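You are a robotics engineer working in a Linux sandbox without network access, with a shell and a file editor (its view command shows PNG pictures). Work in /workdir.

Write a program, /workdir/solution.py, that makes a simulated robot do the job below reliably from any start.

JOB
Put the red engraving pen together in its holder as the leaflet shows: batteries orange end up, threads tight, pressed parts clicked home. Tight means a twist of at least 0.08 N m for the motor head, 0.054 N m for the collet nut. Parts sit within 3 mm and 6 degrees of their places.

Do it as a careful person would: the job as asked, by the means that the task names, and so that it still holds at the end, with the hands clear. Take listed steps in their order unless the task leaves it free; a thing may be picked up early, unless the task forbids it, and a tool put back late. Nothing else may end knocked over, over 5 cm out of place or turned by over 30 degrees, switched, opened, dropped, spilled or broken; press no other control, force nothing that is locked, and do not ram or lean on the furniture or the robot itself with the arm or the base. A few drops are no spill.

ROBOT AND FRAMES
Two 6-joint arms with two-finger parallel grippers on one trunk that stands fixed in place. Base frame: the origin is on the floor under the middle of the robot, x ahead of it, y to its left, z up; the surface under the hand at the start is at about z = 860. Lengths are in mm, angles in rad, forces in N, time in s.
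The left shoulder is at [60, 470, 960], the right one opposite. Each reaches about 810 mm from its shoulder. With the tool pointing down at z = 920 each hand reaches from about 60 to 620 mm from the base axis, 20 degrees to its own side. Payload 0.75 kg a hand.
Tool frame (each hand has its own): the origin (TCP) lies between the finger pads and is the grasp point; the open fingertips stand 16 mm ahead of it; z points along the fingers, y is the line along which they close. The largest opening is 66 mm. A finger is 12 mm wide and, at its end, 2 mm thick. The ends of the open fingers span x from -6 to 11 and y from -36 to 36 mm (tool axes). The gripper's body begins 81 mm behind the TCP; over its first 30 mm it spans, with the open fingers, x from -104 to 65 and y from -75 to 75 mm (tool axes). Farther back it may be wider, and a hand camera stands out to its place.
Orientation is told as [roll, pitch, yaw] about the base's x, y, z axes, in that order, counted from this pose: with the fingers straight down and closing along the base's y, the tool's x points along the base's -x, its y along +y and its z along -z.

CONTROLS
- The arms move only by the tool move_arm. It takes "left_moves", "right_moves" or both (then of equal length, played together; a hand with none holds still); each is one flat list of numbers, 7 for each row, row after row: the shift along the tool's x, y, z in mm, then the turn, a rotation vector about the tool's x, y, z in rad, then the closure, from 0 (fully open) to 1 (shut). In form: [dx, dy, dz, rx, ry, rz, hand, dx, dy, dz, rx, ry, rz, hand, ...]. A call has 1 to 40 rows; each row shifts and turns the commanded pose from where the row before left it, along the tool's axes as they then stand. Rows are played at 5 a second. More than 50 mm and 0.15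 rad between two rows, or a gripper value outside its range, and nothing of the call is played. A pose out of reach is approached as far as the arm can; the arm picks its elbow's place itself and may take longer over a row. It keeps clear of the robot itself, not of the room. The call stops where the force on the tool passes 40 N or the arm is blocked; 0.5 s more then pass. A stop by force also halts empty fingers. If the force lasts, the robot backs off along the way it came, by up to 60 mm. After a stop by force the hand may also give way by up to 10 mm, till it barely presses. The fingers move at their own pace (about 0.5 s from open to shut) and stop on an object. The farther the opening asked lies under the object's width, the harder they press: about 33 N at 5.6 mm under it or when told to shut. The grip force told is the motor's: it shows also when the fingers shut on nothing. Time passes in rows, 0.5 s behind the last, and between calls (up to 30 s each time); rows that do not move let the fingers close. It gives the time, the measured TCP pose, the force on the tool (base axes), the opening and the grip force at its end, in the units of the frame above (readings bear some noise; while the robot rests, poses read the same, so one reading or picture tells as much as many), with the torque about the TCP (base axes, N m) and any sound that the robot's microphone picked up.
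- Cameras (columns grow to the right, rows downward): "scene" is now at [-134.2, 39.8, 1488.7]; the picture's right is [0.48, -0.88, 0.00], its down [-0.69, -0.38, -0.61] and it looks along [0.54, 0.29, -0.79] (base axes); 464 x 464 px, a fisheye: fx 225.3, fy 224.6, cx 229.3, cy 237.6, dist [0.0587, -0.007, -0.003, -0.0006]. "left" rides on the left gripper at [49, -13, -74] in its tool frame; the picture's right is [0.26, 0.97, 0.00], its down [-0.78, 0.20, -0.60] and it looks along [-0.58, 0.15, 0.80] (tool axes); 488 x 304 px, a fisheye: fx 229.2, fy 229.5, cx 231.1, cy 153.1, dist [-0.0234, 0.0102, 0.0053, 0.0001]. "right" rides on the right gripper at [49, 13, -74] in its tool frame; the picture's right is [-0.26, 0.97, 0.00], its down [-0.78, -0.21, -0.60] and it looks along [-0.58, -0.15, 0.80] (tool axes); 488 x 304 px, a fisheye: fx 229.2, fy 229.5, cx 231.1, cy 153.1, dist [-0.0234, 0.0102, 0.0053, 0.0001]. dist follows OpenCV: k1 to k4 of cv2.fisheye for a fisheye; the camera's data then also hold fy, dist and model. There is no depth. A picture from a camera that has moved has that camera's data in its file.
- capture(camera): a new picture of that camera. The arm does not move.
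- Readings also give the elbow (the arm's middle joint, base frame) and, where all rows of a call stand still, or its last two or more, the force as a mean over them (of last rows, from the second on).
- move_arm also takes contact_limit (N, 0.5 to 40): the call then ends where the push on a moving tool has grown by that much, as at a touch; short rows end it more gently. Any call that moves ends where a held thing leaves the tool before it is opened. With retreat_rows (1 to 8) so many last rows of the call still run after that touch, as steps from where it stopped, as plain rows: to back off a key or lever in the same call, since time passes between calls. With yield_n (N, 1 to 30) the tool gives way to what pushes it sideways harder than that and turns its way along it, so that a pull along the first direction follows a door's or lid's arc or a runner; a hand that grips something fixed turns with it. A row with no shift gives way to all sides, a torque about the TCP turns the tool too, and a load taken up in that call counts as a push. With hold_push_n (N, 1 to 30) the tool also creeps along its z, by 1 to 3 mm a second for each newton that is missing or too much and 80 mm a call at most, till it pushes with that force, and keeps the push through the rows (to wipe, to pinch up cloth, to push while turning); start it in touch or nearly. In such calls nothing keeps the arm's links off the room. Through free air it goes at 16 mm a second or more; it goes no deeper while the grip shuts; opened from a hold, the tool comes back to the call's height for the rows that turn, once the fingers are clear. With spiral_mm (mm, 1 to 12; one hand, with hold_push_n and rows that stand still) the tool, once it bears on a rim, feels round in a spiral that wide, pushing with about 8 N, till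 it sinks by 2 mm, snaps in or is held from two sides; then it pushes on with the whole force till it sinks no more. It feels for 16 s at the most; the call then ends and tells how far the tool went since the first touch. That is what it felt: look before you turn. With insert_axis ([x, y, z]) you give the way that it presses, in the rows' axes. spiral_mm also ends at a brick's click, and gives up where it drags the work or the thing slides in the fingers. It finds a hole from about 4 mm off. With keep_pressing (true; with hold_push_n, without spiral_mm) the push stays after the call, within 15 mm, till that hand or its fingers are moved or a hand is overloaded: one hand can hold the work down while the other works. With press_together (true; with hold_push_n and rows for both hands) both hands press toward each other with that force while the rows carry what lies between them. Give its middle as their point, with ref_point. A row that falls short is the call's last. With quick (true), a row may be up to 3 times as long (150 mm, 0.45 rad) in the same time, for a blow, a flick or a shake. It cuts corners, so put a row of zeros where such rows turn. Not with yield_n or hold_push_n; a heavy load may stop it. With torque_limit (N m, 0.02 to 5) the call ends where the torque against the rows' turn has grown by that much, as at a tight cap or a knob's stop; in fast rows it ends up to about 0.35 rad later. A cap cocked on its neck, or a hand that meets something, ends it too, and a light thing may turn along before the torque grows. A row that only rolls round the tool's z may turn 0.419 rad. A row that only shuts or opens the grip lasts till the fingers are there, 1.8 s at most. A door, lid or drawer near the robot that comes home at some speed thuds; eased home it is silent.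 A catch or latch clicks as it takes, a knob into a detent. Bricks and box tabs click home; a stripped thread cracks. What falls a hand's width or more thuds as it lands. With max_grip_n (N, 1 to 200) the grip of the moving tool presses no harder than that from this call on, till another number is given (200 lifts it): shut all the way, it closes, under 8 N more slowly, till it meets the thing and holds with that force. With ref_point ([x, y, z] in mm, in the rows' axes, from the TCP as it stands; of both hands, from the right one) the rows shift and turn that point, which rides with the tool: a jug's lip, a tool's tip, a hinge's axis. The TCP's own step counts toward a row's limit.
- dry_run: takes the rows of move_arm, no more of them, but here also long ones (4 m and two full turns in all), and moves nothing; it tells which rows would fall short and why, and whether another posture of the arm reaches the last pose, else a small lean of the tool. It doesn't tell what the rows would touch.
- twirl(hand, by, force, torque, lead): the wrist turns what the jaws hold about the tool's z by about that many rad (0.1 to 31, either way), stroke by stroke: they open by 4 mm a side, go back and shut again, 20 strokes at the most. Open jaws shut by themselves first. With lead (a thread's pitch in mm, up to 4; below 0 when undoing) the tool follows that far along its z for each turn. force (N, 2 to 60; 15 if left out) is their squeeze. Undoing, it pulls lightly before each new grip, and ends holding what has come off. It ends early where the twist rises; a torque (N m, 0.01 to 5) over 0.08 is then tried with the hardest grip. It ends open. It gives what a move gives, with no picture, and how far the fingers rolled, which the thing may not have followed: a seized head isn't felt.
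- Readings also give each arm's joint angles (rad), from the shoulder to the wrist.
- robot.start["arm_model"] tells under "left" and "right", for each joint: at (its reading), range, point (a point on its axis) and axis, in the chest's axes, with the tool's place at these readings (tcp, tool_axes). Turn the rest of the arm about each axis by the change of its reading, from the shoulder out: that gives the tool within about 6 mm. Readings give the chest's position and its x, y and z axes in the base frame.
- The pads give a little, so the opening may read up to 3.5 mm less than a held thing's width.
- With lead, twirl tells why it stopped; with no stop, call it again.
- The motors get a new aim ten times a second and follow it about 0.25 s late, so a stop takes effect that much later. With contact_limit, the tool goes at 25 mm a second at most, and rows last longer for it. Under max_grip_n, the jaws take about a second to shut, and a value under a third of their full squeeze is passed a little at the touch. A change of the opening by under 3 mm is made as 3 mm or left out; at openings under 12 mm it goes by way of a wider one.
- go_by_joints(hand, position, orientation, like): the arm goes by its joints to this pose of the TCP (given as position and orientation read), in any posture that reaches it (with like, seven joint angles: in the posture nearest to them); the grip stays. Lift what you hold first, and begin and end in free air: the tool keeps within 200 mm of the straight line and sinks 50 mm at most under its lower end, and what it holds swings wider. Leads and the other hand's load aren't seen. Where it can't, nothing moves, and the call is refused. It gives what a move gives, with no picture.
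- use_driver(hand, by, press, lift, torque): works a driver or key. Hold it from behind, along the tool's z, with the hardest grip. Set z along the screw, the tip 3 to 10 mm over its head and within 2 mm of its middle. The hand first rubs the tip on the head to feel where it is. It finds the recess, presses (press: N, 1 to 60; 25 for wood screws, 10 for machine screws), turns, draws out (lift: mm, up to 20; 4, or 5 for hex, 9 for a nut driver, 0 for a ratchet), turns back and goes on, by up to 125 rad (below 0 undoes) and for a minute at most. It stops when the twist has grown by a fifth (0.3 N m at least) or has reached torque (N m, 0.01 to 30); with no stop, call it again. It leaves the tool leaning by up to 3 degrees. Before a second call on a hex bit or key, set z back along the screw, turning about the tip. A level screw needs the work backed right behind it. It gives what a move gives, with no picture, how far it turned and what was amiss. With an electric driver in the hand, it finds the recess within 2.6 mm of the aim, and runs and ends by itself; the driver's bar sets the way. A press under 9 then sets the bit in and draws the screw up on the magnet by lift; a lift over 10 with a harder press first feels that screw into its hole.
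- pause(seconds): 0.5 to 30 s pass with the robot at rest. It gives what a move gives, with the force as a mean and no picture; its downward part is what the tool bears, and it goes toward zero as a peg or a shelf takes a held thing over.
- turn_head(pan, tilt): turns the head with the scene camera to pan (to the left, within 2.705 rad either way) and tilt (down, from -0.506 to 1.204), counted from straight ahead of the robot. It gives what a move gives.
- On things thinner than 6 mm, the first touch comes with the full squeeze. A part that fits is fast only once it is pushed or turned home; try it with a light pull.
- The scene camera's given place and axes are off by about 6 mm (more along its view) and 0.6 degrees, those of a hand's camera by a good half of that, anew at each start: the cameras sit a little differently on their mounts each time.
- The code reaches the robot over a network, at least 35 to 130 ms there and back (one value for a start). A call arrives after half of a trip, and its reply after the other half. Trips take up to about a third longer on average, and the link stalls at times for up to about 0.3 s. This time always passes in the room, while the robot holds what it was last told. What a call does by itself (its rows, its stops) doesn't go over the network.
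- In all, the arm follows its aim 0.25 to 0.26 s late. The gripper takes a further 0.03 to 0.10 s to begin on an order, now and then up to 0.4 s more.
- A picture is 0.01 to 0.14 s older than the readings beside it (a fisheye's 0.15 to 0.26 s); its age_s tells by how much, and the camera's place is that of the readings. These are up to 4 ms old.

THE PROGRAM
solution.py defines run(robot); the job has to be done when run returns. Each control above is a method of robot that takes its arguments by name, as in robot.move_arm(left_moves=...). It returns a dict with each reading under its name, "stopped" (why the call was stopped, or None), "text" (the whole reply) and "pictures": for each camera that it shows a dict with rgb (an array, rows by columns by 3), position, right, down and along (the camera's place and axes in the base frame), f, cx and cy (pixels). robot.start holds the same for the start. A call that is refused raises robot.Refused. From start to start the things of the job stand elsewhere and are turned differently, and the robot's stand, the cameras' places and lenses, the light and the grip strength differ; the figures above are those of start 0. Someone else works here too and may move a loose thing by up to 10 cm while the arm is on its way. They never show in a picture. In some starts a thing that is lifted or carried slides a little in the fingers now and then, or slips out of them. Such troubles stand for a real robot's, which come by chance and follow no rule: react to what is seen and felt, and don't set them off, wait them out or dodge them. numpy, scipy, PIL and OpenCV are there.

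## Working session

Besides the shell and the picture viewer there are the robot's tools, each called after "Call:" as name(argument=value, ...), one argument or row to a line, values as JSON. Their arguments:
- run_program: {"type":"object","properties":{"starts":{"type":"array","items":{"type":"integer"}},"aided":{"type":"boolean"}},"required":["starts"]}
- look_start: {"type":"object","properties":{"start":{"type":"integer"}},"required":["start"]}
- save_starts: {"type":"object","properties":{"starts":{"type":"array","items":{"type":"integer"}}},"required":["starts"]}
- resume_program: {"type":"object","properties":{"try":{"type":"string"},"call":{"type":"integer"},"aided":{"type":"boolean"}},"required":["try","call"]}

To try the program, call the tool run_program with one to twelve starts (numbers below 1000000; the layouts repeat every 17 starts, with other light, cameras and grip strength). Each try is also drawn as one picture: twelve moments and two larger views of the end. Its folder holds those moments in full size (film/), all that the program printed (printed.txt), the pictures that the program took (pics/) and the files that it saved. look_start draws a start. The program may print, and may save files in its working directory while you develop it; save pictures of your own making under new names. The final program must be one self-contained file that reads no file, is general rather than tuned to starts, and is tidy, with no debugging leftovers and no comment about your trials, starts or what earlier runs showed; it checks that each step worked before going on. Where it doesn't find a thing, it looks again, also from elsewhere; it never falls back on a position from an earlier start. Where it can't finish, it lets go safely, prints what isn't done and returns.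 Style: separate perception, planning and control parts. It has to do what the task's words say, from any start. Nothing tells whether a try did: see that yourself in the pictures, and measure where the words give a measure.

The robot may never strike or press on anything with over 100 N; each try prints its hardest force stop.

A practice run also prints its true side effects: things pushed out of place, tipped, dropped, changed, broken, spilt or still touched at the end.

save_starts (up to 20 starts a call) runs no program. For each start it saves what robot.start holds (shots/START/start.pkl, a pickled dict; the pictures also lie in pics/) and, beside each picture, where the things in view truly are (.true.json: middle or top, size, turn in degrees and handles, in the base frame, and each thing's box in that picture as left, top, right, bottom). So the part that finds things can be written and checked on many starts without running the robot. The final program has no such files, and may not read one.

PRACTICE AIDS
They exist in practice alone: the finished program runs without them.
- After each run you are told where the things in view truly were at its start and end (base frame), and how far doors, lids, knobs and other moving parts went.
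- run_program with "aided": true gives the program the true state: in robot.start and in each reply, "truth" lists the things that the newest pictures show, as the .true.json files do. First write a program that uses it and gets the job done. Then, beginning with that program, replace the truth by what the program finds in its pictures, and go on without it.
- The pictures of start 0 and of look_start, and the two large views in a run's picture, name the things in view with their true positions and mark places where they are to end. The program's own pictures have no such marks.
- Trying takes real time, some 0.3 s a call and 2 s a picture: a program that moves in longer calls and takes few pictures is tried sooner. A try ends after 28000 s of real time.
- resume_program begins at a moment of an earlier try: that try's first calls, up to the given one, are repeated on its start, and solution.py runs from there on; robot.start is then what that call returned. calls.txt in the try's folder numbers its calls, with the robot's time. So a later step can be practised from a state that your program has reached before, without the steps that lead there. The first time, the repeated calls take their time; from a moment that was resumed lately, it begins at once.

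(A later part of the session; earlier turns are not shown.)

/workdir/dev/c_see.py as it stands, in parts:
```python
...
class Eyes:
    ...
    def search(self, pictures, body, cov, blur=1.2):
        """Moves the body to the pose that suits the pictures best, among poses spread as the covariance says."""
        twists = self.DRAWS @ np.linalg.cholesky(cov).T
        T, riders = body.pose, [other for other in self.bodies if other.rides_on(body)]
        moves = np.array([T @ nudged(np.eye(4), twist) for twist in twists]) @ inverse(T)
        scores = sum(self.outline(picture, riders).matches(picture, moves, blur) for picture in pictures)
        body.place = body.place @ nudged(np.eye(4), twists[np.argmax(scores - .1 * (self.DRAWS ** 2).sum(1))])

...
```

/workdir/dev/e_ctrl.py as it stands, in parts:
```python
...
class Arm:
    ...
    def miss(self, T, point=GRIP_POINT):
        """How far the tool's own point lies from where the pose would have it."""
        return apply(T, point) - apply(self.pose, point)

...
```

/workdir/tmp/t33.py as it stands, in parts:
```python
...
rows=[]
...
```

Call:
run_program(
  starts=[88,84,97,83,73,60,89,92],
  aided=true,
)

```text
start 88: the program ran to its end; ended at 1209 s after 748 calls; force stops 0; side effects: none; picture: runs/057_start88/film.png
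truly, at the start (base frame, mm): battery barrel middle [483.0, 134.0, 917.0], turned -90.0 degrees; battery middle [483.0, 189.0, 891.0], turned -90.0 degrees; battery middle [428.0, 189.0, 891.0], turned -90.0 degrees; rubber grip sleeve middle [357.0, -128.0, 883.0], turned 121.0 degrees; motor head middle [480.0, -52.0, 902.0], turned -90.0 degrees; nose ring middle [375.0, 95.0, 873.0], turned -90.0 degrees; collet nut middle [371.0, 152.0, 877.0], turned -90.0 degrees; clear guard cap middle [443.0, -98.0, 879.0], turned 99.0 degrees; pen parts board middle [435.0, 40.0, 872.0], turned -90.0 degrees; assembly holder middle [455.0, 40.0, 890.0], turned -90.0 degrees; polishing cloth middle [435.0, 346.0, 861.0], its own corners [[336.0, 453.0, 861.0], [325.0, 259.0, 861.0], [522.0, 246.0, 862.0], [533.0, 440.0, 862.0]], 100% lying open; engraving pen leaflet middle [449.0, -411.0, 993.0], turned -90.0 degrees; heart stencil middle [630.0, -135.0, 860.0], turned -94.0 degrees; leaf stencil middle [630.0, 135.0, 860.0], turned -92.0 degrees; diamond stencil middle [635.0, 0.0, 860.0], turned -88.0 degrees; top left drawer unit drawer middle [553.0, 135.0, 744.0], slid to 0.0 (shut 0.0, open 475.0)
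truly, at the end (base frame, mm): battery barrel middle [455.0, 40.0, 929.0], turned 177.0 degrees; rubber grip sleeve middle [455.0, 40.0, 997.0], turned 147.0 degrees; motor head middle [455.0, 40.0, 1000.0], turned -64.0 degrees; nose ring middle [455.0, 40.0, 1016.0], turned -102.0 degrees; collet nut middle [455.0, 40.0, 1029.0], turned -114.0 degrees; clear guard cap middle [455.0, 40.0, 1043.0], turned -129.0 degrees; engraving pen leaflet middle [449.0, -411.0, 993.0], turned -90.0 degrees; polishing cloth middle [435.0, 346.0, 861.0], its own corners [[336.0, 453.0, 861.0], [325.0, 259.0, 861.0], [522.0, 246.0, 862.0], [533.0, 440.0, 862.0]], 100% lying open; pen parts board middle [435.0, 40.0, 872.0], turned -90.0 degrees; assembly holder middle [455.0, 40.0, 890.0], turned -91.0 degrees; silver polish tin lid middle [605.0, 350.0, 879.0], turned -90.0 degrees; silver polish tin middle [605.0, 350.0, 870.0], turned -90.0 degrees
truly, parts that move: top left drawer unit drawer slides from 0 (shut) to 475 (open) mm: 0 at the start, 0 to 0 on the way, 0 at the end; second left drawer unit drawer slides from 0 (shut) to 475 (open) mm: 0 at the start, 0 to 0 on the way, 0 at the end

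start 84: the program ran to its end; ended at 1187 s after 713 calls; force stops 0; side effects: none; picture: runs/057_start84/film.png
truly, at the start (base frame, mm): battery barrel middle [433.0, 84.0, 917.0], turned -90.0 degrees; battery middle [433.0, 139.0, 891.0], turned -90.0 degrees; battery middle [378.0, 139.0, 891.0], turned -90.0 degrees; rubber grip sleeve middle [268.0, -189.0, 872.0], turned 106.0 degrees; motor head middle [430.0, -102.0, 902.0], turned -90.0 degrees; nose ring middle [325.0, 45.0, 873.0], turned -90.0 degrees; collet nut middle [321.0, 102.0, 877.0], turned -90.0 degrees; clear guard cap middle [302.0, -141.0, 879.0], turned -89.0 degrees; pen parts board middle [385.0, -10.0, 872.0], turned -90.0 degrees; assembly holder middle [405.0, -10.0, 890.0], turned -90.0 degrees; engraving pen leaflet middle [387.0, -430.0, 993.0], turned -91.0 degrees; polishing cloth middle [385.0, 296.0, 861.0], its own corners [[286.0, 403.0, 861.0], [275.0, 209.0, 861.0], [472.0, 196.0, 862.0], [483.0, 390.0, 862.0]], 100% lying open; heart stencil middle [580.0, -185.0, 860.0], turned -94.0 degrees; leaf stencil middle [580.0, 85.0, 860.0], turned -92.0 degrees; diamond stencil middle [585.0, -50.0, 860.0], turned -88.0 degrees; star stencil middle [585.0, -320.0, 860.0], turned -87.0 degrees
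truly, at the end (base frame, mm): battery barrel middle [401.0, -9.0, 929.0], turned 157.0 degrees; rubber grip sleeve middle [401.0, -9.0, 997.0], turned -123.0 degrees; motor head middle [401.0, -9.0, 1000.0], turned -86.0 degrees; nose ring middle [401.0, -9.0, 1016.0], turned -113.0 degrees; yellow-banded burr middle [401.0, -9.0, 1041.0], turned -107.0 degrees; collet nut middle [401.0, -9.0, 1029.0], turned -80.0 degrees; clear guard cap middle [401.0, -9.0, 1043.0], turned 128.0 degrees; engraving pen leaflet middle [387.0, -430.0, 993.0], turned -91.0 degrees; polishing cloth middle [385.0, 296.0, 861.0], its own corners [[286.0, 403.0, 861.0], [275.0, 209.0, 861.0], [472.0, 196.0, 862.0], [483.0, 390.0, 862.0]], 100% lying open; silver polish tin lid middle [555.0, 300.0, 879.0], turned -90.0 degrees; silver polish tin middle [555.0, 300.0, 870.0], turned -90.0 degrees; pen parts board middle [385.0, -10.0, 872.0], turned -90.0 degrees; assembly holder middle [401.0, -9.0, 890.0], turned -111.0 degrees; star stencil middle [585.0, -320.0, 860.0], turned -87.0 degrees; heart stencil middle [580.0, -185.0, 860.0], turned -94.0 degrees
truly, parts that move: top left drawer unit drawer slides from 0 (shut) to 475 (open) mm: 0 at the start, 0 to 0 on the way, 0 at the end; second left drawer unit drawer slides from 0 (shut) to 475 (open) mm: 0 at the start, 0 to 0 on the way, 0 at the end

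start 97: the program ran to its end; ended at 1070 s after 670 calls; force stops 0; side effects: none; picture: runs/057_start97/film.png
truly, at the start (base frame, mm): battery barrel middle [433.0, 184.0, 917.0], turned -90.0 degrees; battery middle [433.0, 239.0, 891.0], turned -90.0 degrees; battery middle [378.0, 239.0, 891.0], turned -90.0 degrees; rubber grip sleeve middle [459.0, -76.0, 883.0], turned 148.0 degrees; motor head middle [430.0, -2.0, 902.0], turned -90.0 degrees; nose ring middle [325.0, 145.0, 873.0], turned -90.0 degrees; collet nut middle [321.0, 202.0, 877.0], turned -90.0 degrees; clear guard cap middle [306.0, -81.0, 878.0], turned 45.0 degrees; assembly holder middle [405.0, 90.0, 890.0], turned -90.0 degrees; pen parts board middle [385.0, 90.0, 872.0], turned -90.0 degrees; engraving pen leaflet middle [364.0, -347.0, 993.0], turned -90.0 degrees; polishing cloth middle [385.0, 396.0, 861.0], its own corners [[286.0, 503.0, 861.0], [275.0, 309.0, 861.0], [472.0, 296.0, 862.0], [483.0, 490.0, 862.0]], 100% lying open; leaf stencil middle [580.0, 185.0, 860.0], turned -92.0 degrees; heart stencil middle [580.0, -85.0, 860.0], turned -94.0 degrees; diamond stencil middle [585.0, 50.0, 860.0], turned -88.0 degrees; top left drawer unit drawer middle [503.0, 185.0, 744.0], slid to 0.0 (shut 0.0, open 475.0)
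truly, at the end (base frame, mm): battery barrel middle [403.0, 90.0, 929.0], turned 172.0 degrees; rubber grip sleeve middle [403.0, 90.0, 997.0], turned 128.0 degrees; motor head middle [403.0, 90.0, 1000.0], turned -69.0 degrees; nose ring middle [403.0, 90.0, 1016.0], turned -88.0 degrees; yellow-banded burr middle [403.0, 90.0, 1041.0], turned -110.0 degrees; collet nut middle [403.0, 90.0, 1029.0], turned -88.0 degrees; clear guard cap middle [403.0, 90.0, 1043.0], turned 148.0 degrees; engraving pen leaflet middle [364.0, -347.0, 993.0], turned -90.0 degrees; polishing cloth middle [385.0, 396.0, 861.0], its own corners [[286.0, 503.0, 861.0], [275.0, 309.0, 861.0], [472.0, 296.0, 862.0], [483.0, 490.0, 862.0]], 100% lying open; pen parts board middle [385.0, 90.0, 872.0], turned -90.0 degrees; assembly holder middle [403.0, 90.0, 890.0], turned -96.0 degrees; silver polish tin lid middle [555.0, 400.0, 879.0], turned -90.0 degrees; silver polish tin middle [555.0, 400.0, 870.0], turned -90.0 degrees; slate coaster middle [568.0, -390.0, 862.0], turned -92.0 degrees; leaf stencil middle [580.0, 185.0, 860.0], turned -92.0 degrees; star stencil middle [585.0, -220.0, 860.0], turned -87.0 degrees
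truly, parts that move: top left drawer unit drawer slides from 0 (shut) to 475 (open) mm: 0 at the start, 0 to 0 on the way, 0 at the end; second left drawer unit drawer slides from 0 (shut) to 475 (open) mm: 0 at the start, 0 to 0 on the way, 0 at the end

start 83: the program ran to its end; ended at 1178 s after 753 calls; force stops 0; side effects: none; picture: runs/057_start83/film.png
truly, at the start (base frame, mm): battery barrel middle [483.0, 84.0, 917.0], turned -90.0 degrees; battery middle [483.0, 139.0, 891.0], turned -90.0 degrees; battery middle [428.0, 139.0, 891.0], turned -90.0 degrees; rubber grip sleeve middle [351.0, -168.0, 883.0], turned -92.0 degrees; motor head middle [480.0, -102.0, 902.0], turned -90.0 degrees; nose ring middle [375.0, 45.0, 873.0], turned -90.0 degrees; collet nut middle [371.0, 102.0, 877.0], turned -90.0 degrees; clear guard cap middle [313.0, -177.0, 870.0], turned -117.0 degrees; pen parts board middle [435.0, -10.0, 872.0], turned -90.0 degrees; assembly holder middle [455.0, -10.0, 890.0], turned -90.0 degrees; polishing cloth middle [435.0, 296.0, 861.0], its own corners [[336.0, 403.0, 861.0], [325.0, 209.0, 861.0], [522.0, 196.0, 862.0], [533.0, 390.0, 862.0]], 100% lying open; engraving pen leaflet middle [425.0, -461.0, 993.0], turned -86.0 degrees; heart stencil middle [630.0, -185.0, 860.0], turned -94.0 degrees; leaf stencil middle [630.0, 85.0, 860.0], turned -92.0 degrees; silver polish tin lid middle [605.0, 300.0, 879.0], turned -90.0 degrees; silver polish tin middle [605.0, 300.0, 870.0], turned -90.0 degrees
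truly, at the end (base frame, mm): battery barrel middle [455.0, -10.0, 929.0], turned 176.0 degrees; rubber grip sleeve middle [455.0, -10.0, 997.0], turned -29.0 degrees; motor head middle [455.0, -10.0, 1000.0], turned -66.0 degrees; nose ring middle [455.0, -10.0, 1016.0], turned -103.0 degrees; yellow-banded burr middle [455.0, -10.0, 1041.0], turned -95.0 degrees; collet nut middle [455.0, -10.0, 1029.0], turned -121.0 degrees; clear guard cap middle [455.0, -10.0, 1043.0], turned -129.0 degrees; engraving pen leaflet middle [425.0, -461.0, 993.0], turned -86.0 degrees; polishing cloth middle [435.0, 296.0, 861.0], its own corners [[336.0, 403.0, 861.0], [325.0, 209.0, 861.0], [522.0, 196.0, 862.0], [533.0, 390.0, 862.0]], 100% lying open; pen parts board middle [435.0, -10.0, 872.0], turned -90.0 degrees; assembly holder middle [455.0, -10.0, 890.0], turned -91.0 degrees; silver polish tin lid middle [605.0, 300.0, 879.0], turned -90.0 degrees; silver polish tin middle [605.0, 300.0, 870.0], turned -90.0 degrees
truly, parts that move: top left drawer unit drawer slides from 0 (shut) to 475 (open) mm: 0 at the start, 0 to 0 on the way, 0 at the end; second left drawer unit drawer slides from 0 (shut) to 475 (open) mm: 0 at the start, 0 to 0 on the way, 0 at the end

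start 73: the program ran to its end; ended at 1123 s after 718 calls; force stops 0; side effects: none; picture: runs/057_start73/film.png
truly, at the start (base frame, mm): battery barrel middle [483.0, -16.0, 917.0], turned -90.0 degrees; battery middle [483.0, 39.0, 891.0], turned -90.0 degrees; battery middle [428.0, 39.0, 891.0], turned -90.0 degrees; rubber grip sleeve middle [459.0, -286.0, 883.0], turned 96.0 degrees; motor head middle [480.0, -202.0, 902.0], turned -90.0 degrees; nose ring middle [375.0, -55.0, 873.0], turned -90.0 degrees; collet nut middle [371.0, 2.0, 877.0], turned -90.0 degrees; clear guard cap middle [372.0, -244.0, 879.0], turned 178.0 degrees; pen parts board middle [435.0, -110.0, 872.0], turned -90.0 degrees; assembly holder middle [455.0, -110.0, 890.0], turned -90.0 degrees; polishing cloth middle [435.0, 196.0, 861.0], its own corners [[336.0, 303.0, 861.0], [325.0, 109.0, 861.0], [522.0, 96.0, 862.0], [533.0, 290.0, 862.0]], 100% lying open; engraving pen leaflet middle [443.0, -559.0, 993.0], turned -91.0 degrees; heart stencil middle [630.0, -285.0, 860.0], turned -94.0 degrees; leaf stencil middle [630.0, -15.0, 860.0], turned -92.0 degrees; diamond stencil middle [635.0, -150.0, 860.0], turned -88.0 degrees; silver polish tin lid middle [605.0, 200.0, 879.0], turned -90.0 degrees
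truly, at the end (base frame, mm): battery barrel middle [455.0, -110.0, 929.0], turned 176.0 degrees; rubber grip sleeve middle [455.0, -110.0, 997.0], turned -137.0 degrees; motor head middle [455.0, -110.0, 1000.0], turned -61.0 degrees; nose ring middle [455.0, -110.0, 1016.0], turned -106.0 degrees; collet nut middle [455.0, -110.0, 1029.0], turned -95.0 degrees; clear guard cap middle [455.0, -110.0, 1043.0], turned -111.0 degrees; polishing cloth middle [435.0, 196.0, 861.0], its own corners [[336.0, 303.0, 861.0], [325.0, 109.0, 861.0], [522.0, 96.0, 862.0], [533.0, 290.0, 862.0]], 100% lying open; engraving pen leaflet middle [443.0, -559.0, 993.0], turned -91.0 degrees; assembly holder middle [455.0, -111.0, 890.0], turned -93.0 degrees; pen parts board middle [435.0, -110.0, 872.0], turned -90.0 degrees
truly, parts that move: top left drawer unit drawer slides from 0 (shut) to 475 (open) mm: 0 at the start, 0 to 0 on the way, 0 at the end; second left drawer unit drawer slides from 0 (shut) to 475 (open) mm: 0 at the start, 0 to 0 on the way, 0 at the end

start 60: the program ran to its end; ended at 1097 s after 725 calls; force stops 0; side effects: none; picture: runs/057_start60/film.png
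truly, at the start (base frame, mm): battery barrel middle [433.0, 34.0, 917.0], turned -90.0 degrees; battery middle [433.0, 89.0, 891.0], turned -90.0 degrees; battery middle [378.0, 89.0, 891.0], turned -90.0 degrees; rubber grip sleeve middle [355.0, -260.0, 872.0], turned 2.0 degrees; motor head middle [430.0, -152.0, 902.0], turned -90.0 degrees; nose ring middle [325.0, -5.0, 873.0], turned -90.0 degrees; yellow-banded burr middle [345.0, -152.0, 893.0], turned -90.0 degrees; collet nut middle [321.0, 52.0, 877.0], turned -90.0 degrees; clear guard cap middle [307.0, -208.0, 878.0], turned -94.0 degrees; pen parts board middle [385.0, -60.0, 872.0], turned -90.0 degrees; assembly holder middle [405.0, -60.0, 890.0], turned -90.0 degrees; polishing cloth middle [385.0, 246.0, 861.0], its own corners [[286.0, 353.0, 861.0], [275.0, 159.0, 861.0], [472.0, 146.0, 862.0], [483.0, 340.0, 862.0]], 100% lying open; heart stencil middle [580.0, -235.0, 860.0], turned -94.0 degrees; engraving pen leaflet middle [382.0, -516.0, 993.0], turned -85.0 degrees; leaf stencil middle [580.0, 35.0, 860.0], turned -92.0 degrees; diamond stencil middle [585.0, -100.0, 860.0], turned -88.0 degrees
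truly, at the end (base frame, mm): battery barrel middle [405.0, -60.0, 929.0], turned -96.0 degrees; rubber grip sleeve middle [404.0, -60.0, 997.0], turned -9.0 degrees; motor head middle [405.0, -60.0, 1000.0], turned -67.0 degrees; nose ring middle [405.0, -60.0, 1016.0], turned -94.0 degrees; collet nut middle [405.0, -60.0, 1029.0], turned -96.0 degrees; clear guard cap middle [405.0, -60.0, 1043.0], turned -123.0 degrees; engraving pen leaflet middle [382.0, -516.0, 993.0], turned -85.0 degrees; polishing cloth middle [385.0, 246.0, 861.0], its own corners [[286.0, 353.0, 861.0], [275.0, 159.0, 861.0], [472.0, 146.0, 862.0], [483.0, 340.0, 862.0]], 100% lying open; assembly holder middle [405.0, -60.0, 890.0], turned -93.0 degrees; pen parts board middle [385.0, -60.0, 872.0], turned -90.0 degrees; silver polish tin lid middle [555.0, 250.0, 879.0], turned -90.0 degrees; heart stencil middle [580.0, -235.0, 860.0], turned -94.0 degrees; star stencil middle [585.0, -370.0, 860.0], turned -87.0 degrees; silver polish tin middle [555.0, 250.0, 870.0], turned -90.0 degrees
truly, parts that move: top left drawer unit drawer slides from 0 (shut) to 475 (open) mm: 0 at the start, 0 to 0 on the way, 0 at the end; second left drawer unit drawer slides from 0 (shut) to 475 (open) mm: 0 at the start, 0 to 0 on the way, 0 at the end

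start 89: the program ran to its end; ended at 1111 s after 717 calls; force stops 0; side effects: none; picture: runs/057_start89/film.png
truly, at the start (base frame, mm): battery barrel middle [383.0, 34.0, 917.0], turned -90.0 degrees; battery middle [383.0, 89.0, 891.0], turned -90.0 degrees; battery middle [328.0, 89.0, 891.0], turned -90.0 degrees; rubber grip sleeve middle [454.0, -198.0, 874.0], turned 161.0 degrees; motor head middle [380.0, -152.0, 902.0], turned -90.0 degrees; nose ring middle [275.0, -5.0, 873.0], turned -90.0 degrees; yellow-banded burr middle [295.0, -152.0, 893.0], turned -90.0 degrees; collet nut middle [271.0, 52.0, 877.0], turned -90.0 degrees; clear guard cap middle [205.0, -236.0, 869.0], turned 58.0 degrees; pen parts board middle [335.0, -60.0, 872.0], turned -90.0 degrees; assembly holder middle [355.0, -60.0, 890.0], turned -90.0 degrees; engraving pen leaflet middle [335.0, -470.0, 993.0], turned -93.0 degrees; polishing cloth middle [335.0, 246.0, 861.0], its own corners [[236.0, 353.0, 861.0], [225.0, 159.0, 861.0], [422.0, 146.0, 862.0], [433.0, 340.0, 862.0]], 100% lying open; heart stencil middle [530.0, -235.0, 860.0], turned -94.0 degrees; leaf stencil middle [530.0, 35.0, 860.0], turned -92.0 degrees; silver polish tin lid middle [505.0, 250.0, 879.0], turned -90.0 degrees
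truly, at the end (base frame, mm): battery barrel middle [355.0, -60.0, 929.0], turned -90.0 degrees; rubber grip sleeve middle [355.0, -60.0, 997.0], turned -103.0 degrees; motor head middle [355.0, -60.0, 1000.0], turned -41.0 degrees; nose ring middle [355.0, -60.0, 1016.0], turned -90.0 degrees; yellow-banded burr middle [355.0, -60.0, 1041.0], turned -99.0 degrees; collet nut middle [355.0, -60.0, 1029.0], turned -96.0 degrees; clear guard cap middle [355.0, -60.0, 1043.0], turned 133.0 degrees; engraving pen leaflet middle [335.0, -470.0, 993.0], turned -93.0 degrees; polishing cloth middle [335.0, 246.0, 861.0], its own corners [[236.0, 353.0, 861.0], [225.0, 159.0, 861.0], [422.0, 146.0, 862.0], [433.0, 340.0, 862.0]], 100% lying open; assembly holder middle [355.0, -60.0, 890.0], turned -90.0 degrees; silver polish tin lid middle [505.0, 250.0, 879.0], turned -90.0 degrees; silver polish tin middle [505.0, 250.0, 870.0], turned -90.0 degrees; pen parts board middle [335.0, -60.0, 872.0], turned -90.0 degrees; star stencil middle [535.0, -370.0, 860.0], turned -87.0 degrees; heart stencil middle [530.0, -235.0, 860.0], turned -94.0 degrees; slate coaster middle [518.0, -540.0, 862.0], turned -92.0 degrees
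truly, parts that move: top left drawer unit drawer slides from 0 (shut) to 475 (open) mm: 0 at the start, 0 to 0 on the way, 0 at the end; second left drawer unit drawer slides from 0 (shut) to 475 (open) mm: 0 at the start, 0 to 0 on the way, 0 at the end

start 92: the program ran to its end; ended at 1148 s after 723 calls; force stops 0; side effects: none; picture: runs/057_start92/film.png
truly, at the start (base frame, mm): battery barrel middle [433.0, 134.0, 917.0], turned -90.0 degrees; battery middle [433.0, 189.0, 891.0], turned -90.0 degrees; battery middle [378.0, 189.0, 891.0], turned -90.0 degrees; rubber grip sleeve middle [430.0, -113.0, 883.0], turned -90.0 degrees; motor head middle [430.0, -52.0, 902.0], turned -90.0 degrees; nose ring middle [325.0, 95.0, 873.0], turned -90.0 degrees; collet nut middle [321.0, 152.0, 877.0], turned -90.0 degrees; clear guard cap middle [268.0, -131.0, 870.0], turned 79.0 degrees; pen parts board middle [385.0, 40.0, 872.0], turned -90.0 degrees; assembly holder middle [405.0, 40.0, 890.0], turned -90.0 degrees; polishing cloth middle [385.0, 346.0, 861.0], its own corners [[286.0, 453.0, 861.0], [275.0, 259.0, 861.0], [472.0, 246.0, 862.0], [483.0, 440.0, 862.0]], 100% lying open; engraving pen leaflet middle [397.0, -396.0, 993.0], turned -88.0 degrees; heart stencil middle [580.0, -135.0, 860.0], turned -94.0 degrees; leaf stencil middle [580.0, 135.0, 860.0], turned -92.0 degrees; diamond stencil middle [585.0, 0.0, 860.0], turned -88.0 degrees; star stencil middle [585.0, -270.0, 860.0], turned -87.0 degrees
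truly, at the end (base frame, mm): battery barrel middle [402.0, 40.0, 929.0], turned -102.0 degrees; rubber grip sleeve middle [402.0, 40.0, 997.0], turned -92.0 degrees; motor head middle [402.0, 40.0, 1000.0], turned -74.0 degrees; nose ring middle [402.0, 40.0, 1016.0], turned -84.0 degrees; collet nut middle [402.0, 40.0, 1029.0], turned -124.0 degrees; clear guard cap middle [402.0, 40.0, 1043.0], turned -123.0 degrees; engraving pen leaflet middle [397.0, -396.0, 993.0], turned -88.0 degrees; polishing cloth middle [385.0, 346.0, 861.0], its own corners [[286.0, 453.0, 861.0], [275.0, 259.0, 861.0], [472.0, 246.0, 862.0], [483.0, 440.0, 862.0]], 100% lying open; pen parts board middle [385.0, 40.0, 872.0], turned -90.0 degrees; assembly holder middle [402.0, 40.0, 890.0], turned -100.0 degrees; silver polish tin lid middle [555.0, 350.0, 879.0], turned -90.0 degrees; silver polish tin middle [555.0, 350.0, 870.0], turned -90.0 degrees; star stencil middle [585.0, -270.0, 860.0], turned -87.0 degrees; slate coaster middle [568.0, -440.0, 862.0], turned -92.0 degrees
truly, parts that move: top left drawer unit drawer slides from 0 (shut) to 475 (open) mm: 0 at the start, 0 to 0 on the way, 0 at the end; second left drawer unit drawer slides from 0 (shut) to 475 (open) mm: 0 at the start, 0 to 0 on the way, 0 at the end
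```

```bash
cd /workdir; for s in 88 84 97 83 73 60 89 92; do echo "#### $s"; ./pt 57_$s; done 2>&1 | cut -c1-200
```

```text
#### 88
  s2: 126-152 take_stock STOCK missed ['cap'] faint [] cpu22
  snaps 5 6 8, refused 3, END calls 745 t=1209 real 1721
#### 84
  snaps 5 6 8, refused 3, END calls 710 t=1187 real 1659
#### 97
  snaps 5 6 8, refused 1, END calls 669 t=1070 real 1535
#### 83
  snaps 5 6 8, refused 0, END calls 753 t=1178 real 1656
#### 73
  snaps 5 6 8, refused 1, END calls 717 t=1123 real 1560
#### 60
  snaps 5 6 8, refused 5, END calls 720 t=1097 real 1606
#### 89
  s0: 39-44 take_stock STOCK missed ['holder'] faint ['holder']
  s3: 175-185 take_stock STOCK missed ['motor head', 'burr'] faint ['holder', 'motor head', 'burr'] cpu5
  snaps 5 6 8, refused 2, END calls 715 t=1111 real 1644
#### 92
  s7:  ![551 move_arm] stopped in row 4 (left hand): the held thing left the tool; the commanded pose is now the measured one
  s7:  TROUBLE 551 stroke the left arm stopped short: stopped in row 4 (left hand): the held thing left the tool; the commanded pose is 
  snaps 5 6 8, refused 3, END calls 720 t=1148 real 1653
```

```bash
cd /workdir && for s in 88 84 97 83 92; do echo "#### $s"; grep -E " stroke |== STEP [37]" runs/057_start$s/printed.txt | awk '/STEP/{if(n)for(i=(n>7?n-6:1);i<=n;i++)print a[i]; n=0; print; next}{a[++n]=$0}END{for(i=(n>7?n-6:1);i<=n;i++)print a[i]}' | sed -E 's/bias\[[^]]*\]//' | cut -c1-170; done
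```

```text
#### 88
== STEP 3 motor head call 195 t=324 real 541
295-301 stroke 14 F13 T0.11 h86.4 holder[-0.  0.] -0.2 miss1.1  H24 B177 H-90
301-307 stroke 14 F13 T0.21 h85.9 holder[-0.3  0. ] -0.2 miss2.1  H-54 B177 H-90
307-313 stroke 14 F12 T0.08 h86.0 holder[0.  0.1] -0.3 miss0.7  H-58 B177 H-90
313-319 stroke 14 F13 T0.14 h86.1 holder[-0.2 -0. ] -0.2 miss1.1  H-58 B177 H-90
319-325 stroke 30 F26 T0.24 h86.0 holder[-0.1  0.1] -0.4 miss1.2  H-65 B176 H-90
325-331 stroke 30 F26 T0.25 h85.9 holder[-0.1  0. ] -0.4 miss1.2  H-65 B176 H-90
331-337 stroke 30 F26 T0.19 h85.8 holder[-0.2  0.2] -0.5 miss0.8  H-65 B176 H-90
== STEP 7 collet nut call 519 t=832 real 1188
643-649 stroke 14 F12 T0.14 h53.5 holder[ 0.5 -0.1] 0.0 miss0.7  N-30 H-65 B177 H-90
649-655 stroke 14 F13 T0.24 h53.4 holder[0.3 0. ] -1.3 miss0.9  N-115 H-65 B176 H-90
655-661 stroke 14 F13 T0.17 h53.4 holder[ 0.3 -0.2] -0.4 miss1.0  N-114 H-64 B177 H-90
661-667 stroke 14 F13 T0.22 h53.3 holder[ 0.4 -0.3] -0.3 miss1.0  N-115 H-65 B176 H-91
667-673 stroke 30 F26 T0.23 h53.4 holder[ 0.4 -0.1] -1.0 miss1.7  N-115 H-65 B176 H-91
673-679 stroke 30 F26 T0.23 h53.4 holder[ 0.4 -0. ] -1.5 miss1.4  N-115 H-65 B176 H-91
679-685 stroke 30 F26 T0.23 h53.3 holder[0.4 0. ] -1.3 miss0.9  N-115 H-65 B176 H-91
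#### 84
== STEP 3 motor head call 181 t=300 real 466
282-288 stroke 14 F13 T0.19 h87.5 holder[0.2 0.2] -0.2 miss1.6  N-90 H125 B178 H-90
288-294 stroke 14 F13 T0.16 h87.0 holder[0.1 0.1] -0.2 miss1.7  N-90 H27 B178 H-90
294-300 stroke 14 F13 T0.27 h86.5 holder[-0.2  0.1] -0.3 miss1.5  N-90 H-57 B177 H-90
300-306 stroke 14 F12 T0.23 h86.2 holder[-0.8 -0.2] -1.6 miss0.5  N-90 H-67 B175 H-91
306-312 stroke 14 F13 T0.14 h86.4 holder[-1.3 -0.7] -2.8 miss1.0  N-90 H-68 B174 H-93
312-318 stroke 14 F13 T0.25 h86.5 holder[-2.4 -1.2] -4.7 miss1.3  N-90 H-70 B172 H-95
318-324 stroke 30 F33 T0.32 h86.4 holder[-2.2 -0.8] -9.4 miss1.6  N-90 H-75 B167 H-100 TIGHT
== STEP 7 collet nut call 473 t=788 real 1100
602-608 stroke 14 F13 T0.15 h53.6 holder[-2.2 -0.8] -13.3 miss0.8  N25 H-75 B168 H-100
608-614 stroke 14 F11 T0.23 h53.5 holder[-2.2 -0.8] -13.6 miss1.6  N-70 H-75 B167 H-100
614-620 stroke 14 F12 T0.25 h53.4 holder[-2.1 -0.8] -13.3 miss1.2  N-69 H-75 B168 H-100
620-626 stroke 14 F13 T0.26 h53.5 holder[-2.1 -0.8] -13.3 miss0.8  N-69 H-75 B167 H-100
626-632 stroke 30 F33 T0.36 h53.4 holder[-3.6 -0.8] -13.8 miss2.9  N-79 H-85 B158 H-109
632-638 stroke 30 F33 T0.30 h53.4 holder[-3.5  0.1] -15.1 miss1.1  N-81 H-86 B156 H-111
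638-644 stroke 30 F33 T0.32 h53.4 holder[-3.8  0.3] -16.0 miss0.6  N-81 H-87 B156 H-111
#### 97
== STEP 3 motor head call 166 t=256 real 438
260-266 stroke 14 F12 T0.13 h87.4 holder[ 0.2 -0.1] -0.0 miss2.3  N-90 H124 B178 H-90
266-272 stroke 14 F12 T0.14 h86.9 holder[0.1 0.1] -0.1 miss1.2  N-90 H26 B178 H-90
272-278 stroke 14 F13 T0.29 h86.5 holder[ 0.2 -0.2] -0.0 miss0.7  N-90 H-58 B177 H-90
278-284 stroke 14 F13 T0.24 h86.5 holder[-0.4 -0.2] -1.2 miss0.6  N-90 H-65 B175 H-91
284-290 stroke 14 F13 T0.26 h86.5 holder[-0.9 -0.4] -1.9 miss0.9  N-90 H-66 B175 H-92
290-296 stroke 30 F34 T0.34 h86.5 holder[-1.4 -0.1] -3.3 miss1.0  N-90 H-67 B173 H-93
296-302 stroke 30 F33 T0.35 h86.4 holder[-2.   0.1] -5.9 miss0.7  N-90 H-70 B171 H-96 TIGHT
== STEP 7 collet nut call 451 t=709 real 1042
568-574 stroke 14 F11 T0.13 h53.7 holder[-1.9  0. ] -6.6 miss1.6  N16 H-70 B171 H-96
574-580 stroke 14 F11 T0.16 h53.4 holder[-2.1 -0. ] -6.3 miss1.2  N-74 H-70 B171 H-96
580-586 stroke 14 F14 T0.17 h53.4 holder[-1.8 -0. ] -7.1 miss0.9  N-89 H-70 B171 H-96
586-592 stroke 14 F14 T0.19 h53.5 holder[-1.9  0.2] -6.3 miss2.0  N-89 H-70 B171 H-96
592-598 stroke 30 F33 T0.13 h53.4 holder[-2.   0.1] -7.1 miss0.6  N-89 H-70 B171 H-96
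598-604 stroke 30 F33 T0.11 h53.4 holder[-2.1  0.2] -6.6 miss1.0  N-89 H-70 B171 H-96
604-610 stroke 30 F33 T-0.04 h53.3 holder[-2.   0.2] -7.2 miss0.4  N-89 H-70 B171 H-96
#### 83
== STEP 3 motor head call 177 t=281 real 469
289-295 stroke 14 F13 T0.16 h86.5 holder[-0.1  0.4] -0.7 miss2.8  N-90 H32 B177 H-90
295-301 stroke 14 F12 T0.22 h86.2 holder[0.1 0.4] -0.9 miss1.9  N-90 H-55 B177 H-90
301-307 stroke 14 F13 T0.29 h86.2 holder[0.1 0.4] -0.6 miss1.6  N-90 H-63 B177 H-90
307-313 stroke 14 F12 T0.26 h86.2 holder[0.1 0.5] -1.0 miss1.2  N-90 H-65 B177 H-90
313-319 stroke 30 F26 T0.23 h86.3 holder[0.1 0.6] -0.7 miss0.7  N-90 H-66 B176 H-90
319-325 stroke 30 F26 T0.29 h86.3 holder[0.3 0.5] -0.7 miss1.1  N-90 H-66 B176 H-91
325-331 stroke 30 F26 T0.32 h86.1 holder[-0.1  0.2] -2.3 miss1.3  N-90 H-67 B176 H-91
== STEP 7 collet nut call 511 t=801 real 1144
655-661 stroke 14 F12 T0.12 h53.8 holder[-0.3 -0.2] -3.3 miss1.0  N69 H-66 B176 H-91
661-667 stroke 14 F12 T0.10 h53.6 holder[-0.4 -0.3] -3.7 miss0.7  N-8 H-67 B176 H-91
667-673 stroke 14 F12 T0.15 h53.5 holder[-0.3 -0.3] -3.9 miss1.1  N-84 H-66 B176 H-91
673-679 stroke 14 F14 T0.22 h53.3 holder[-0.5 -0.2] -3.4 miss1.2  N-122 H-67 B175 H-91
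679-685 stroke 14 F15 T0.20 h53.4 holder[-0.4 -0.3] -3.7 miss0.3  N-121 H-66 B176 H-91
685-691 stroke 14 F14 T0.21 h53.4 holder[-0.7 -0.5] -3.3 miss1.5  N-121 H-66 B176 H-91
691-697 stroke 30 F26 T0.20 h53.3 holder[-0.2 -0.3] -5.4 miss0.6  N-122 H-67 B175 H-91 TIGHT
#### 92
== STEP 3 motor head call 177 t=282 real 473
286-292 stroke 14 F14 T0.11 h86.8 holder[-0.2  0. ] -0.1 miss0.6  N-90 H29 B-92 H-90
292-298 stroke 14 F13 T0.19 h86.4 holder[-0.2  0.1] -0.3 miss0.5  N-90 H-61 B-93 H-90
298-304 stroke 14 F13 T0.20 h86.4 holder[-0.7 -0. ] -0.9 miss1.6  N-90 H-65 B-94 H-91
304-310 stroke 14 F13 T0.24 h86.4 holder[-1.7 -0.3] -2.8 miss1.2  N-90 H-67 B-95 H-93
310-316 stroke 30 F28 T0.35 h86.0 holder[-2.1 -0.4] -3.0 miss1.1  N-90 H-68 B-96 H-93
316-322 stroke 30 F28 T0.35 h86.2 holder[-2.4 -0.3] -4.5 miss1.1  N-90 H-69 B-98 H-95
322-328 stroke 30 F28 T0.27 h86.5 holder[-2.5 -0.2] -5.9 miss1.5  N-90 H-71 B-99 H-96
== STEP 7 collet nut call 477 t=754 real 1103
619-625 stroke 14 F12 T0.11 h53.7 holder[-2.   0.1] -6.1 miss1.1  N-29 H-70 B-99 H-96
625-631 stroke 14 F15 T0.23 h53.4 holder[-1.9  0.1] -6.1 miss0.5  N-121 H-70 B-99 H-96
631-637 stroke 14 F13 T0.22 h53.5 holder[-2.2 -0.2] -6.4 miss0.6  N-121 H-71 B-99 H-97
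637-643 stroke 14 F13 T0.16 h53.5 holder[-2.5 -0.2] -6.8 miss1.6  N-122 H-72 B-100 H-97
643-649 stroke 30 F28 T0.17 h53.5 holder[-2.5 -0.2] -7.4 miss0.4  N-123 H-72 B-101 H-97
649-655 stroke 30 F28 T0.31 h53.4 holder[-2.9  0.2] -9.0 miss1.6  N-125 H-75 B-103 H-100
655-661 stroke 30 F28 T0.33 h53.4 holder[-3.  -0.1] -9.6 miss1.2  N-125 H-75 B-103 H-100
```

```bash
cd /workdir && cat > tmp/t40.py <<'E'
import re,sys,glob,numpy as np
for f in sorted(glob.glob('runs/%s_start*/printed.txt'%sys.argv[1])):
    k=None; rows={3:[],7:[]}
    for l in open(f):
        m=re.match(r'== STEP (\d)',l)
        if m: k=int(m[1])
        m=re.search(r' stroke (\d+) F(\d+) T(\S+) h(\S+) holder\[.*?\] (\S+) miss(\S+) bias\[.*?\](.*)',l)
        if m and k in rows:
            ys=re.findall(r'([NHB])(-?\d+)',m[7]); d={}
            for a,b in ys: d.setdefault(a,[]).append(int(b))
            rows[k].append((int(m[1]),int(m[2]),float(m[3]),float(m[4]),float(m[5]),d))
    print('##',f.split('/')[1])
    for k in rows:
        r=rows[k]
        if not r: continue
        try:
            rel=[(x[5]['H'][0]-x[5]['B'][0]) if k==3 else (x[5]['N'][0]-x[5]['H'][0]) for x in r]
            adv=[(a-b+20)%360-20 for a,b in zip(rel,rel[1:])]
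            print(' adv  ','    ',' '.join('%4d'%a for a in adv),' end',rel[-1]%360)
            print(' Htrue',' '.join('%4d'%(x[5]['H'][-1]+90) for x in r))
        except KeyError: pass
        print(' Hest ',' '.join('%4.0f'%x[4] for x in r))
        print(' h    ',' '.join('%4.1f'%x[3] for x in r))
        print(' T    ',' '.join('%4d'%(x[2]*100) for x in r))
E
python tmp/t40.py 057; ls runs/055_start84 | grep -v "^v0\|^ck_"
```

```text
## 057_start60
 adv          99  101  100  100  100  101  101  101  100   74    6    0    0    0    0  end 29
 Htrue    0    0    0    0    0    0    0    0    0    0    0    0    0   -1   -2   -3
 Hest    -0   -1   -0   -1   -1   -1   -1   -0   -1   -0   -0   -0   -0   -1   -2   -3
 h     90.8 90.4 89.9 89.6 89.0 88.6 88.1 87.6 87.1 86.7 86.4 86.2 86.2 86.3 86.3 86.3
 T       11   20   15   11   11   12   14   16   14   10   22   18   15   26   28   27
 adv          97   98   98  101  105   95   96   98  101   91    0    0    0    0    0  end 331
 Htrue   -3   -3   -3   -3   -3   -3   -3   -3   -3   -3   -3   -3   -3   -3   -3   -3
 Hest    -4   -5   -4   -4   -4   -4   -3   -3   -2   -2   -2   -3   -3   -4   -4   -3
 h     55.4 55.3 55.0 54.8 54.5 54.4 54.2 54.0 53.7 53.5 53.4 53.4 53.4 53.4 53.4 53.4
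 T       11   13   11    9   14   12   11   11    3   11   22   19   19   20   18   23
## 057_start73
 adv         101   99   97  102   96  100   99  100   97   80   11    0    0    0    0  end 123
 Htrue    0    0    0    0    0    0    0    0    0    0    0   -1   -1   -2   -3   -3
 Hest    -1   -1   -1   -1   -1   -1   -1   -1   -1   -1   -1   -2   -2   -4   -4   -4
 h     90.8 90.4 89.8 89.4 89.2 88.5 88.1 87.7 87.3 86.7 86.4 86.5 86.4 86.4 86.5 86.5
 T        9   18   16   13   18   15   14   18   17   17   26   24   22   33   34   34
 adv         102   94   93   97   99  101  102   92   95   87   18    0   -1    1    0  end 326
 Htrue   -3   -3   -3   -3   -3   -3   -3   -3   -3   -3   -3   -3   -3   -3   -3   -3
 Hest    -2   -2   -1   -2   -2   -2   -3   -2   -2   -2   -2   -1   -1   -2   -2    1
 h     55.4 55.1 54.9 54.8 54.6 54.5 54.1 54.1 53.8 53.6 53.5 53.3 53.4 53.4 53.5 53.4
 T       14   15   14   15   15   15   16   15   12   12   19   18   22   16   14   15
## 057_start83
 adv          97  100   97  100   98   99   98  100   98   87    8    2    0    0    1  end 117
 Htrue    0    0    0    0    0    0    0    0    0    0    0    0    0    0   -1   -1
 Hest    -0   -1   -0   -1   -1   -1   -1   -1   -1   -1   -1   -1   -1   -1   -1   -2
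 h     91.1 90.6 90.1 89.5 89.1 88.5 88.2 87.7 87.1 86.5 86.2 86.2 86.2 86.3 86.3 86.1
 T       20   13   18   15   19   13   17   15   17   16   22   28   26   23   28   32
 adv          76   69   78   77   72   77   76   71   78   76   72   76   77   37    0    0    0  end 305
 Htrue   -1   -1   -1   -1   -1   -1   -1   -1   -1   -1   -1   -1   -1   -1   -1   -1   -1   -1
 Hest    -2   -2   -3   -4   -3   -3   -3   -3   -3   -4   -4   -3   -4   -4   -3   -4   -3   -5
 h     55.4 55.3 55.2 55.0 54.9 54.7 54.5 54.4 54.3 54.0 53.9 53.8 53.6 53.5 53.3 53.4 53.4 53.3
 T       14   12   14   12   14   13   13   13   15   15   10   12   10   15   22   20   21   20
## 057_start84
 adv         101   98   98   99   98  100   99  100   98   83    8    0    0    0  end 118
 Htrue    0    0    0    0    0    0    0    0    0    0    0   -1   -3   -5  -10
 Hest    -0    0   -0   -0   -0   -0   -0   -0   -0   -0   -0   -2   -3   -5   -9
 h     91.0 90.7 90.0 89.5 89.1 88.5 88.2 87.8 87.5 87.0 86.5 86.2 86.4 86.5 86.4
 T       16   15   16   13   14   15   15   15   19   16   27   23   14   25   32
 adv          96   99   99  105   97   94   98  101  101   95   -1    0    0    1   -1  end 6
 Htrue  -10  -10  -10  -10  -10  -10  -10  -10  -10  -10  -10  -10  -10  -19  -21  -21
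 Hest   -12  -13  -12  -13  -13  -11  -11  -13  -13  -13  -14  -13  -13  -14  -15  -16
 h     55.6 55.2 55.1 54.9 54.7 54.5 54.2 54.1 53.9 53.6 53.5 53.4 53.5 53.4 53.4 53.4
 T        5   12   15   15   12   16   12   16   17   15   23   25   26   36   30   32
## 057_start88
 adv         100  100  100   99  100   99   99   99  100   78    4    0    6    0    0  end 119
 Htrue    0    0    0    0    0    0    0    0    0    0    0    0    0    0    0    0
 Hest    -0   -0   -0   -0   -0   -0   -0   -0   -0   -0   -0   -0   -0   -0   -0   -0
 h     90.8 90.3 89.8 89.4 88.8 88.2 87.8 87.4 86.8 86.4 85.9 86.0 86.1 86.0 85.9 85.8
 T       11   12   15   11   14   15   12    9   14   11   21    8   14   24   25   19
 adv          89   90   90   90   89   91   89   91   90   89   85    0    0    0    0    0  end 310
 Htrue    0    0    0    0    0    0    0    0    0    0    0    0    0   -1   -1   -1   -1
 Hest     0    1    0   -0    0    0   -0   -0    0    1    0   -1   -0   -0   -1   -2   -1
 h     55.5 55.3 55.0 54.8 54.7 54.5 54.3 54.2 54.0 53.8 53.5 53.4 53.4 53.3 53.4 53.4 53.3
 T        9   11   15   12   12   15   14   11   13   13   14   24   17   22   23   23   23
## 057_start89
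 adv          99  100  101   99   99   98  100   99   99   75    3    1    7    1    0  end 49
 Htrue    0    0    0    0    0    0    0    0    0    0    0    0    0    0    0    0
 Hest    -0   -1   -1   -1   -0    0   -0    0    0   -1   -1   -1   -1   -1   -1   -1
 h     91.2 90.7 90.4 89.8 89.5 88.7 88.3 88.0 87.3 86.9 86.6 86.4 86.6 86.6 86.6 86.4
 T       12   18   16   15   16   19   15   13   14   18   24   25   22   18   19   19
 adv         103   98   91   89   90   91   90   91   90   88   60    1    0    0    0  end 304
 Htrue    0    0    0    0    0    0    0    0    0    0    0    0    0    0    0    0
 Hest    -2   -2   -2   -2   -2   -2   -2   -2   -2   -2   -3   -3   -3   -2   -1   -1
 h     55.5 55.3 55.0 54.8 54.7 54.4 54.3 54.1 53.8 53.5 53.5 53.4 53.3 53.4 53.3 53.3
 T       15   13   15   17   10   15   13   15   16   15   14   13   20    5    6    9
## 057_start92
 adv         100   99   97  100   98  100   98  101   98   89    3    1    0   -1    1  end 28
 Htrue    0    0    0    0    0    0    0    0    0    0    0   -1   -3   -3   -5   -6
 Hest     0    0    0    0   -0    0   -0   -0   -0   -0   -0   -1   -3   -3   -4   -6
 h     91.4 90.8 90.4 89.6 89.2 88.6 88.2 87.7 87.4 86.8 86.4 86.4 86.4 86.0 86.2 86.5
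 T       14    5   15   13   16   17   11   15   12   11   19   20   24   35   35   27
 adv          95   99   99  104   96   96   99  100  104   92   -1    0    1   -1    0  end 310
 Htrue   -6   -6   -6   -6   -6   -6   -6   -6   -6   -6   -6   -7   -7   -7  -10  -10
 Hest    -6   -6   -6   -6   -6   -6   -6   -6   -6   -6   -6   -6   -7   -7   -9  -10
 h     55.6 55.4 55.3 55.1 54.8 54.5 54.4 54.1 53.9 53.7 53.4 53.5 53.5 53.5 53.4 53.4
 T       11   13   -2   14    9   10   14   12   11   11   23   22   16   17   31   33
## 057_start97
 adv         100   99   99  101   98   99  100  101   98   83    5    1   -1    1  end 119
 Htrue    0    0    0    0    0    0    0    0    0    0    0   -1   -2   -3   -6
 Hest     0    0    0    0   -0    0    0    0   -0   -0   -0   -1   -2   -3   -6
 h     91.1 90.7 90.1 89.6 89.2 88.8 88.4 87.7 87.4 86.9 86.5 86.5 86.5 86.5 86.4
 T       14   16   15   13   16   14   14   11   13   14   28   24   26   34   35
 adv          99  101   91   91   97   97   99  101   98   90   15    0    0    0    0  end 341
 Htrue   -6   -6   -6   -6   -6   -6   -6   -6   -6   -6   -6   -6   -6   -6   -6   -6
 Hest    -5   -6   -6   -7   -7   -6   -6   -7   -7   -7   -6   -7   -6   -7   -7   -7
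 h     55.6 55.2 55.0 54.8 54.6 54.5 54.3 54.1 53.9 53.7 53.4 53.4 53.5 53.4 53.4 53.3
 T       11   12   13   10   10   12   11   12   10   13   16   17   19   13   11   -4
calls.txt
film
film.png
log.pkl
pics
printed.txt
solution.py
```

```bash
cd /workdir && ./pr 57_92 200 | sed -n '/STEP 7/,/STEP 8/p' | cut -c1-200 | head -50
```

```text
== STEP 7 collet nut call 477 t=754 real 1103
477-477 grasp right t45 h80 part-tilt 45
482-484 look collet 0.67 r:0.63/0.67[0.2 0.6 -2.1] mv0.4/0.1
485-489 align [0.1 -0. 0.6]
489-490 sink [0.4 0.7 0.3]
490-491 set_width width 12.6
491-493 look collet 0.56 r:0.56/0.56[0.2 0.3 -0.4] mv0.3/0.5
494-494 seating t46 h51
497-500 look collet 0.45 l:0.40/0.32[-0.4 0.3 -0.6] r:0.48/0.57[0. -0.5 0.9] mv0.2/1.2 rel[3.7 -0.5 117.2] lean0.8
501-504 look collet 0.45 l:0.41/0.24[-0.4 -0. -0.2] r:0.52/0.64[0.2 0.1 -0.4] mv0.7/0.8 rel[-0.3 0.7 101.6] lean0.9
504-510 align [-0.4 0.4 0.5]
510-513 sink [-0.9 0.8 0.3]
513-518 sink [-1.1 2.1 0.1]
519-522 look collet 0.39 l:0.43/0.30[-0.2 0.3 0.2] r:0.54/0.45[-0.9 -0.5 -0.7] mv1.2/0.5 rel[1.1 -1.1 74.1] lean0.8
522-527 align [-0.2 -0.5 -1.8]
527-531 sink [-0.4 0.4 0.7]
531-536 sink [-1.2 -0.5 -1. ]
540-540 strokes left t45 h-1 100
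544-546 look collet 0.50 l:0.47/0.50[0.3 0.2 0.6] mv0.5/0.0 rel[0. 0. 55.9] lean0.0
547-547 align [-0.3 0.4 -1.3]
547-549 sink [0.7 -1.2 6.1]
 ![551 move_arm] stopped in row 4 (left hand): the held thing left the tool; the commanded pose is now the measured one
 TROUBLE 551 stroke the left arm stopped short: stopped in row 4 (left hand): the held thing left the tool; the commanded pose is now the measured one
555-555 strokes left t45 h-1 100
558-560 look collet 0.48 l:0.46/0.48[0.1 0.2 -0.5] mv0.1/0.0 rel[0.1 0. 55.8] lean0.0
561-562 align [0.4 -0.5 -0.1]
562-565 sink [0.8 0.4 1. ]
565-571 stroke 14 F14 T0.11 h55.6 holder[-2.5 -0.1] -5.7 miss1.5 bias[-0. 0.3 0.3] N144 H-69 B-98 H-96
571-577 stroke 14 F14 T0.13 h55.4 holder[-2.4 0.2] -6.2 miss0.7 bias[0. 0.3 0.6] N48 H-70 B-99 H-96
577-583 stroke 14 F14 T-0.02 h55.3 holder[-2.3 0. ] -6.0 miss0.7 bias[0. 0.4 0.7] N-51 H-70 B-99 H-96
583-589 stroke 14 F12 T0.14 h55.1 holder[-2.4 -0.1] -6.4 miss1.2 bias[0.3 0.5 0.7] N-150 H-70 B-99 H-96
589-595 stroke 14 F12 T0.09 h54.8 holder[-2.3 0. ] -6.4 miss0.4 bias[0.5 0.5 0.7] N106 H-70 B-99 H-96
595-601 stroke 14 F12 T0.10 h54.5 holder[-2. 0.1] -5.7 miss0.9 bias[0.5 0.5 0.6] N10 H-70 B-99 H-96
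601-607 stroke 14 F12 T0.14 h54.4 holder[-2.2 0. ] -6.0 miss1.3 bias[0.9 0.2 0.6] N-86 H-70 B-99 H-96
607-613 stroke 14 F12 T0.12 h54.1 holder[-2.1 0.1] -5.9 miss1.9 bias[0.7 -0.1 0.3] N175 H-70 B-98 H-96
613-619 stroke 14 F12 T0.11 h53.9 holder[-2.3 -0. ] -5.8 miss2.9 bias[1.2 -0.2 -0.2] N75 H-70 B-98 H-96
619-625 stroke 14 F12 T0.11 h53.7 holder[-2. 0.1] -6.1 miss1.1 bias[1.5 -0.5 -0.3] N-29 H-70 B-99 H-96
625-631 stroke 14 F15 T0.23 h53.4 holder[-1.9 0.1] -6.1 miss0.5 bias[1.5 -0.7 -0.3] N-121 H-70 B-99 H-96
631-637 stroke 14 F13 T0.22 h53.5 holder[-2.2 -0.2] -6.4 miss0.6 bias[2. -0.1 -0.3] N-121 H-71 B-99 H-97
637-643 stroke 14 F13 T0.16 h53.5 holder[-2.5 -0.2] -6.8 miss1.6 bias[1.9 0.1 -0.6] N-122 H-72 B-100 H-97
643-649 stroke 30 F28 T0.17 h53.5 holder[-2.5 -0.2] -7.4 miss0.4 bias[1.6 0. -0.6] N-123 H-72 B-101 H-97
649-655 stroke 30 F28 T0.31 h53.4 holder[-2.9 0.2] -9.0 miss1.6 bias[1.9 0.1 -0.8] N-125 H-75 B-103 H-100
655-661 stroke 30 F28 T0.33 h53.4 holder[-3. -0.1] -9.6 miss1.2 bias[2. 0.1 -1. ] N-125 H-75 B-103 H-100
663-666 look collet 0.45 l:0.46/0.44[0.2 0. 1. ] r:0.44/0.44[0.2 0.4 -0.2] mv0.2/0.1 rel[0.1 0. 53.5] lean0.1
 TRUE collet nu [402.0, 40.0] y-125 t0 z[1021.0, 1036.0]; assembly [402.0, 40.0] y-100 t0 z[869.0, 911.0];
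== STEP 8 cap call 666 t=1070 real 1543
```

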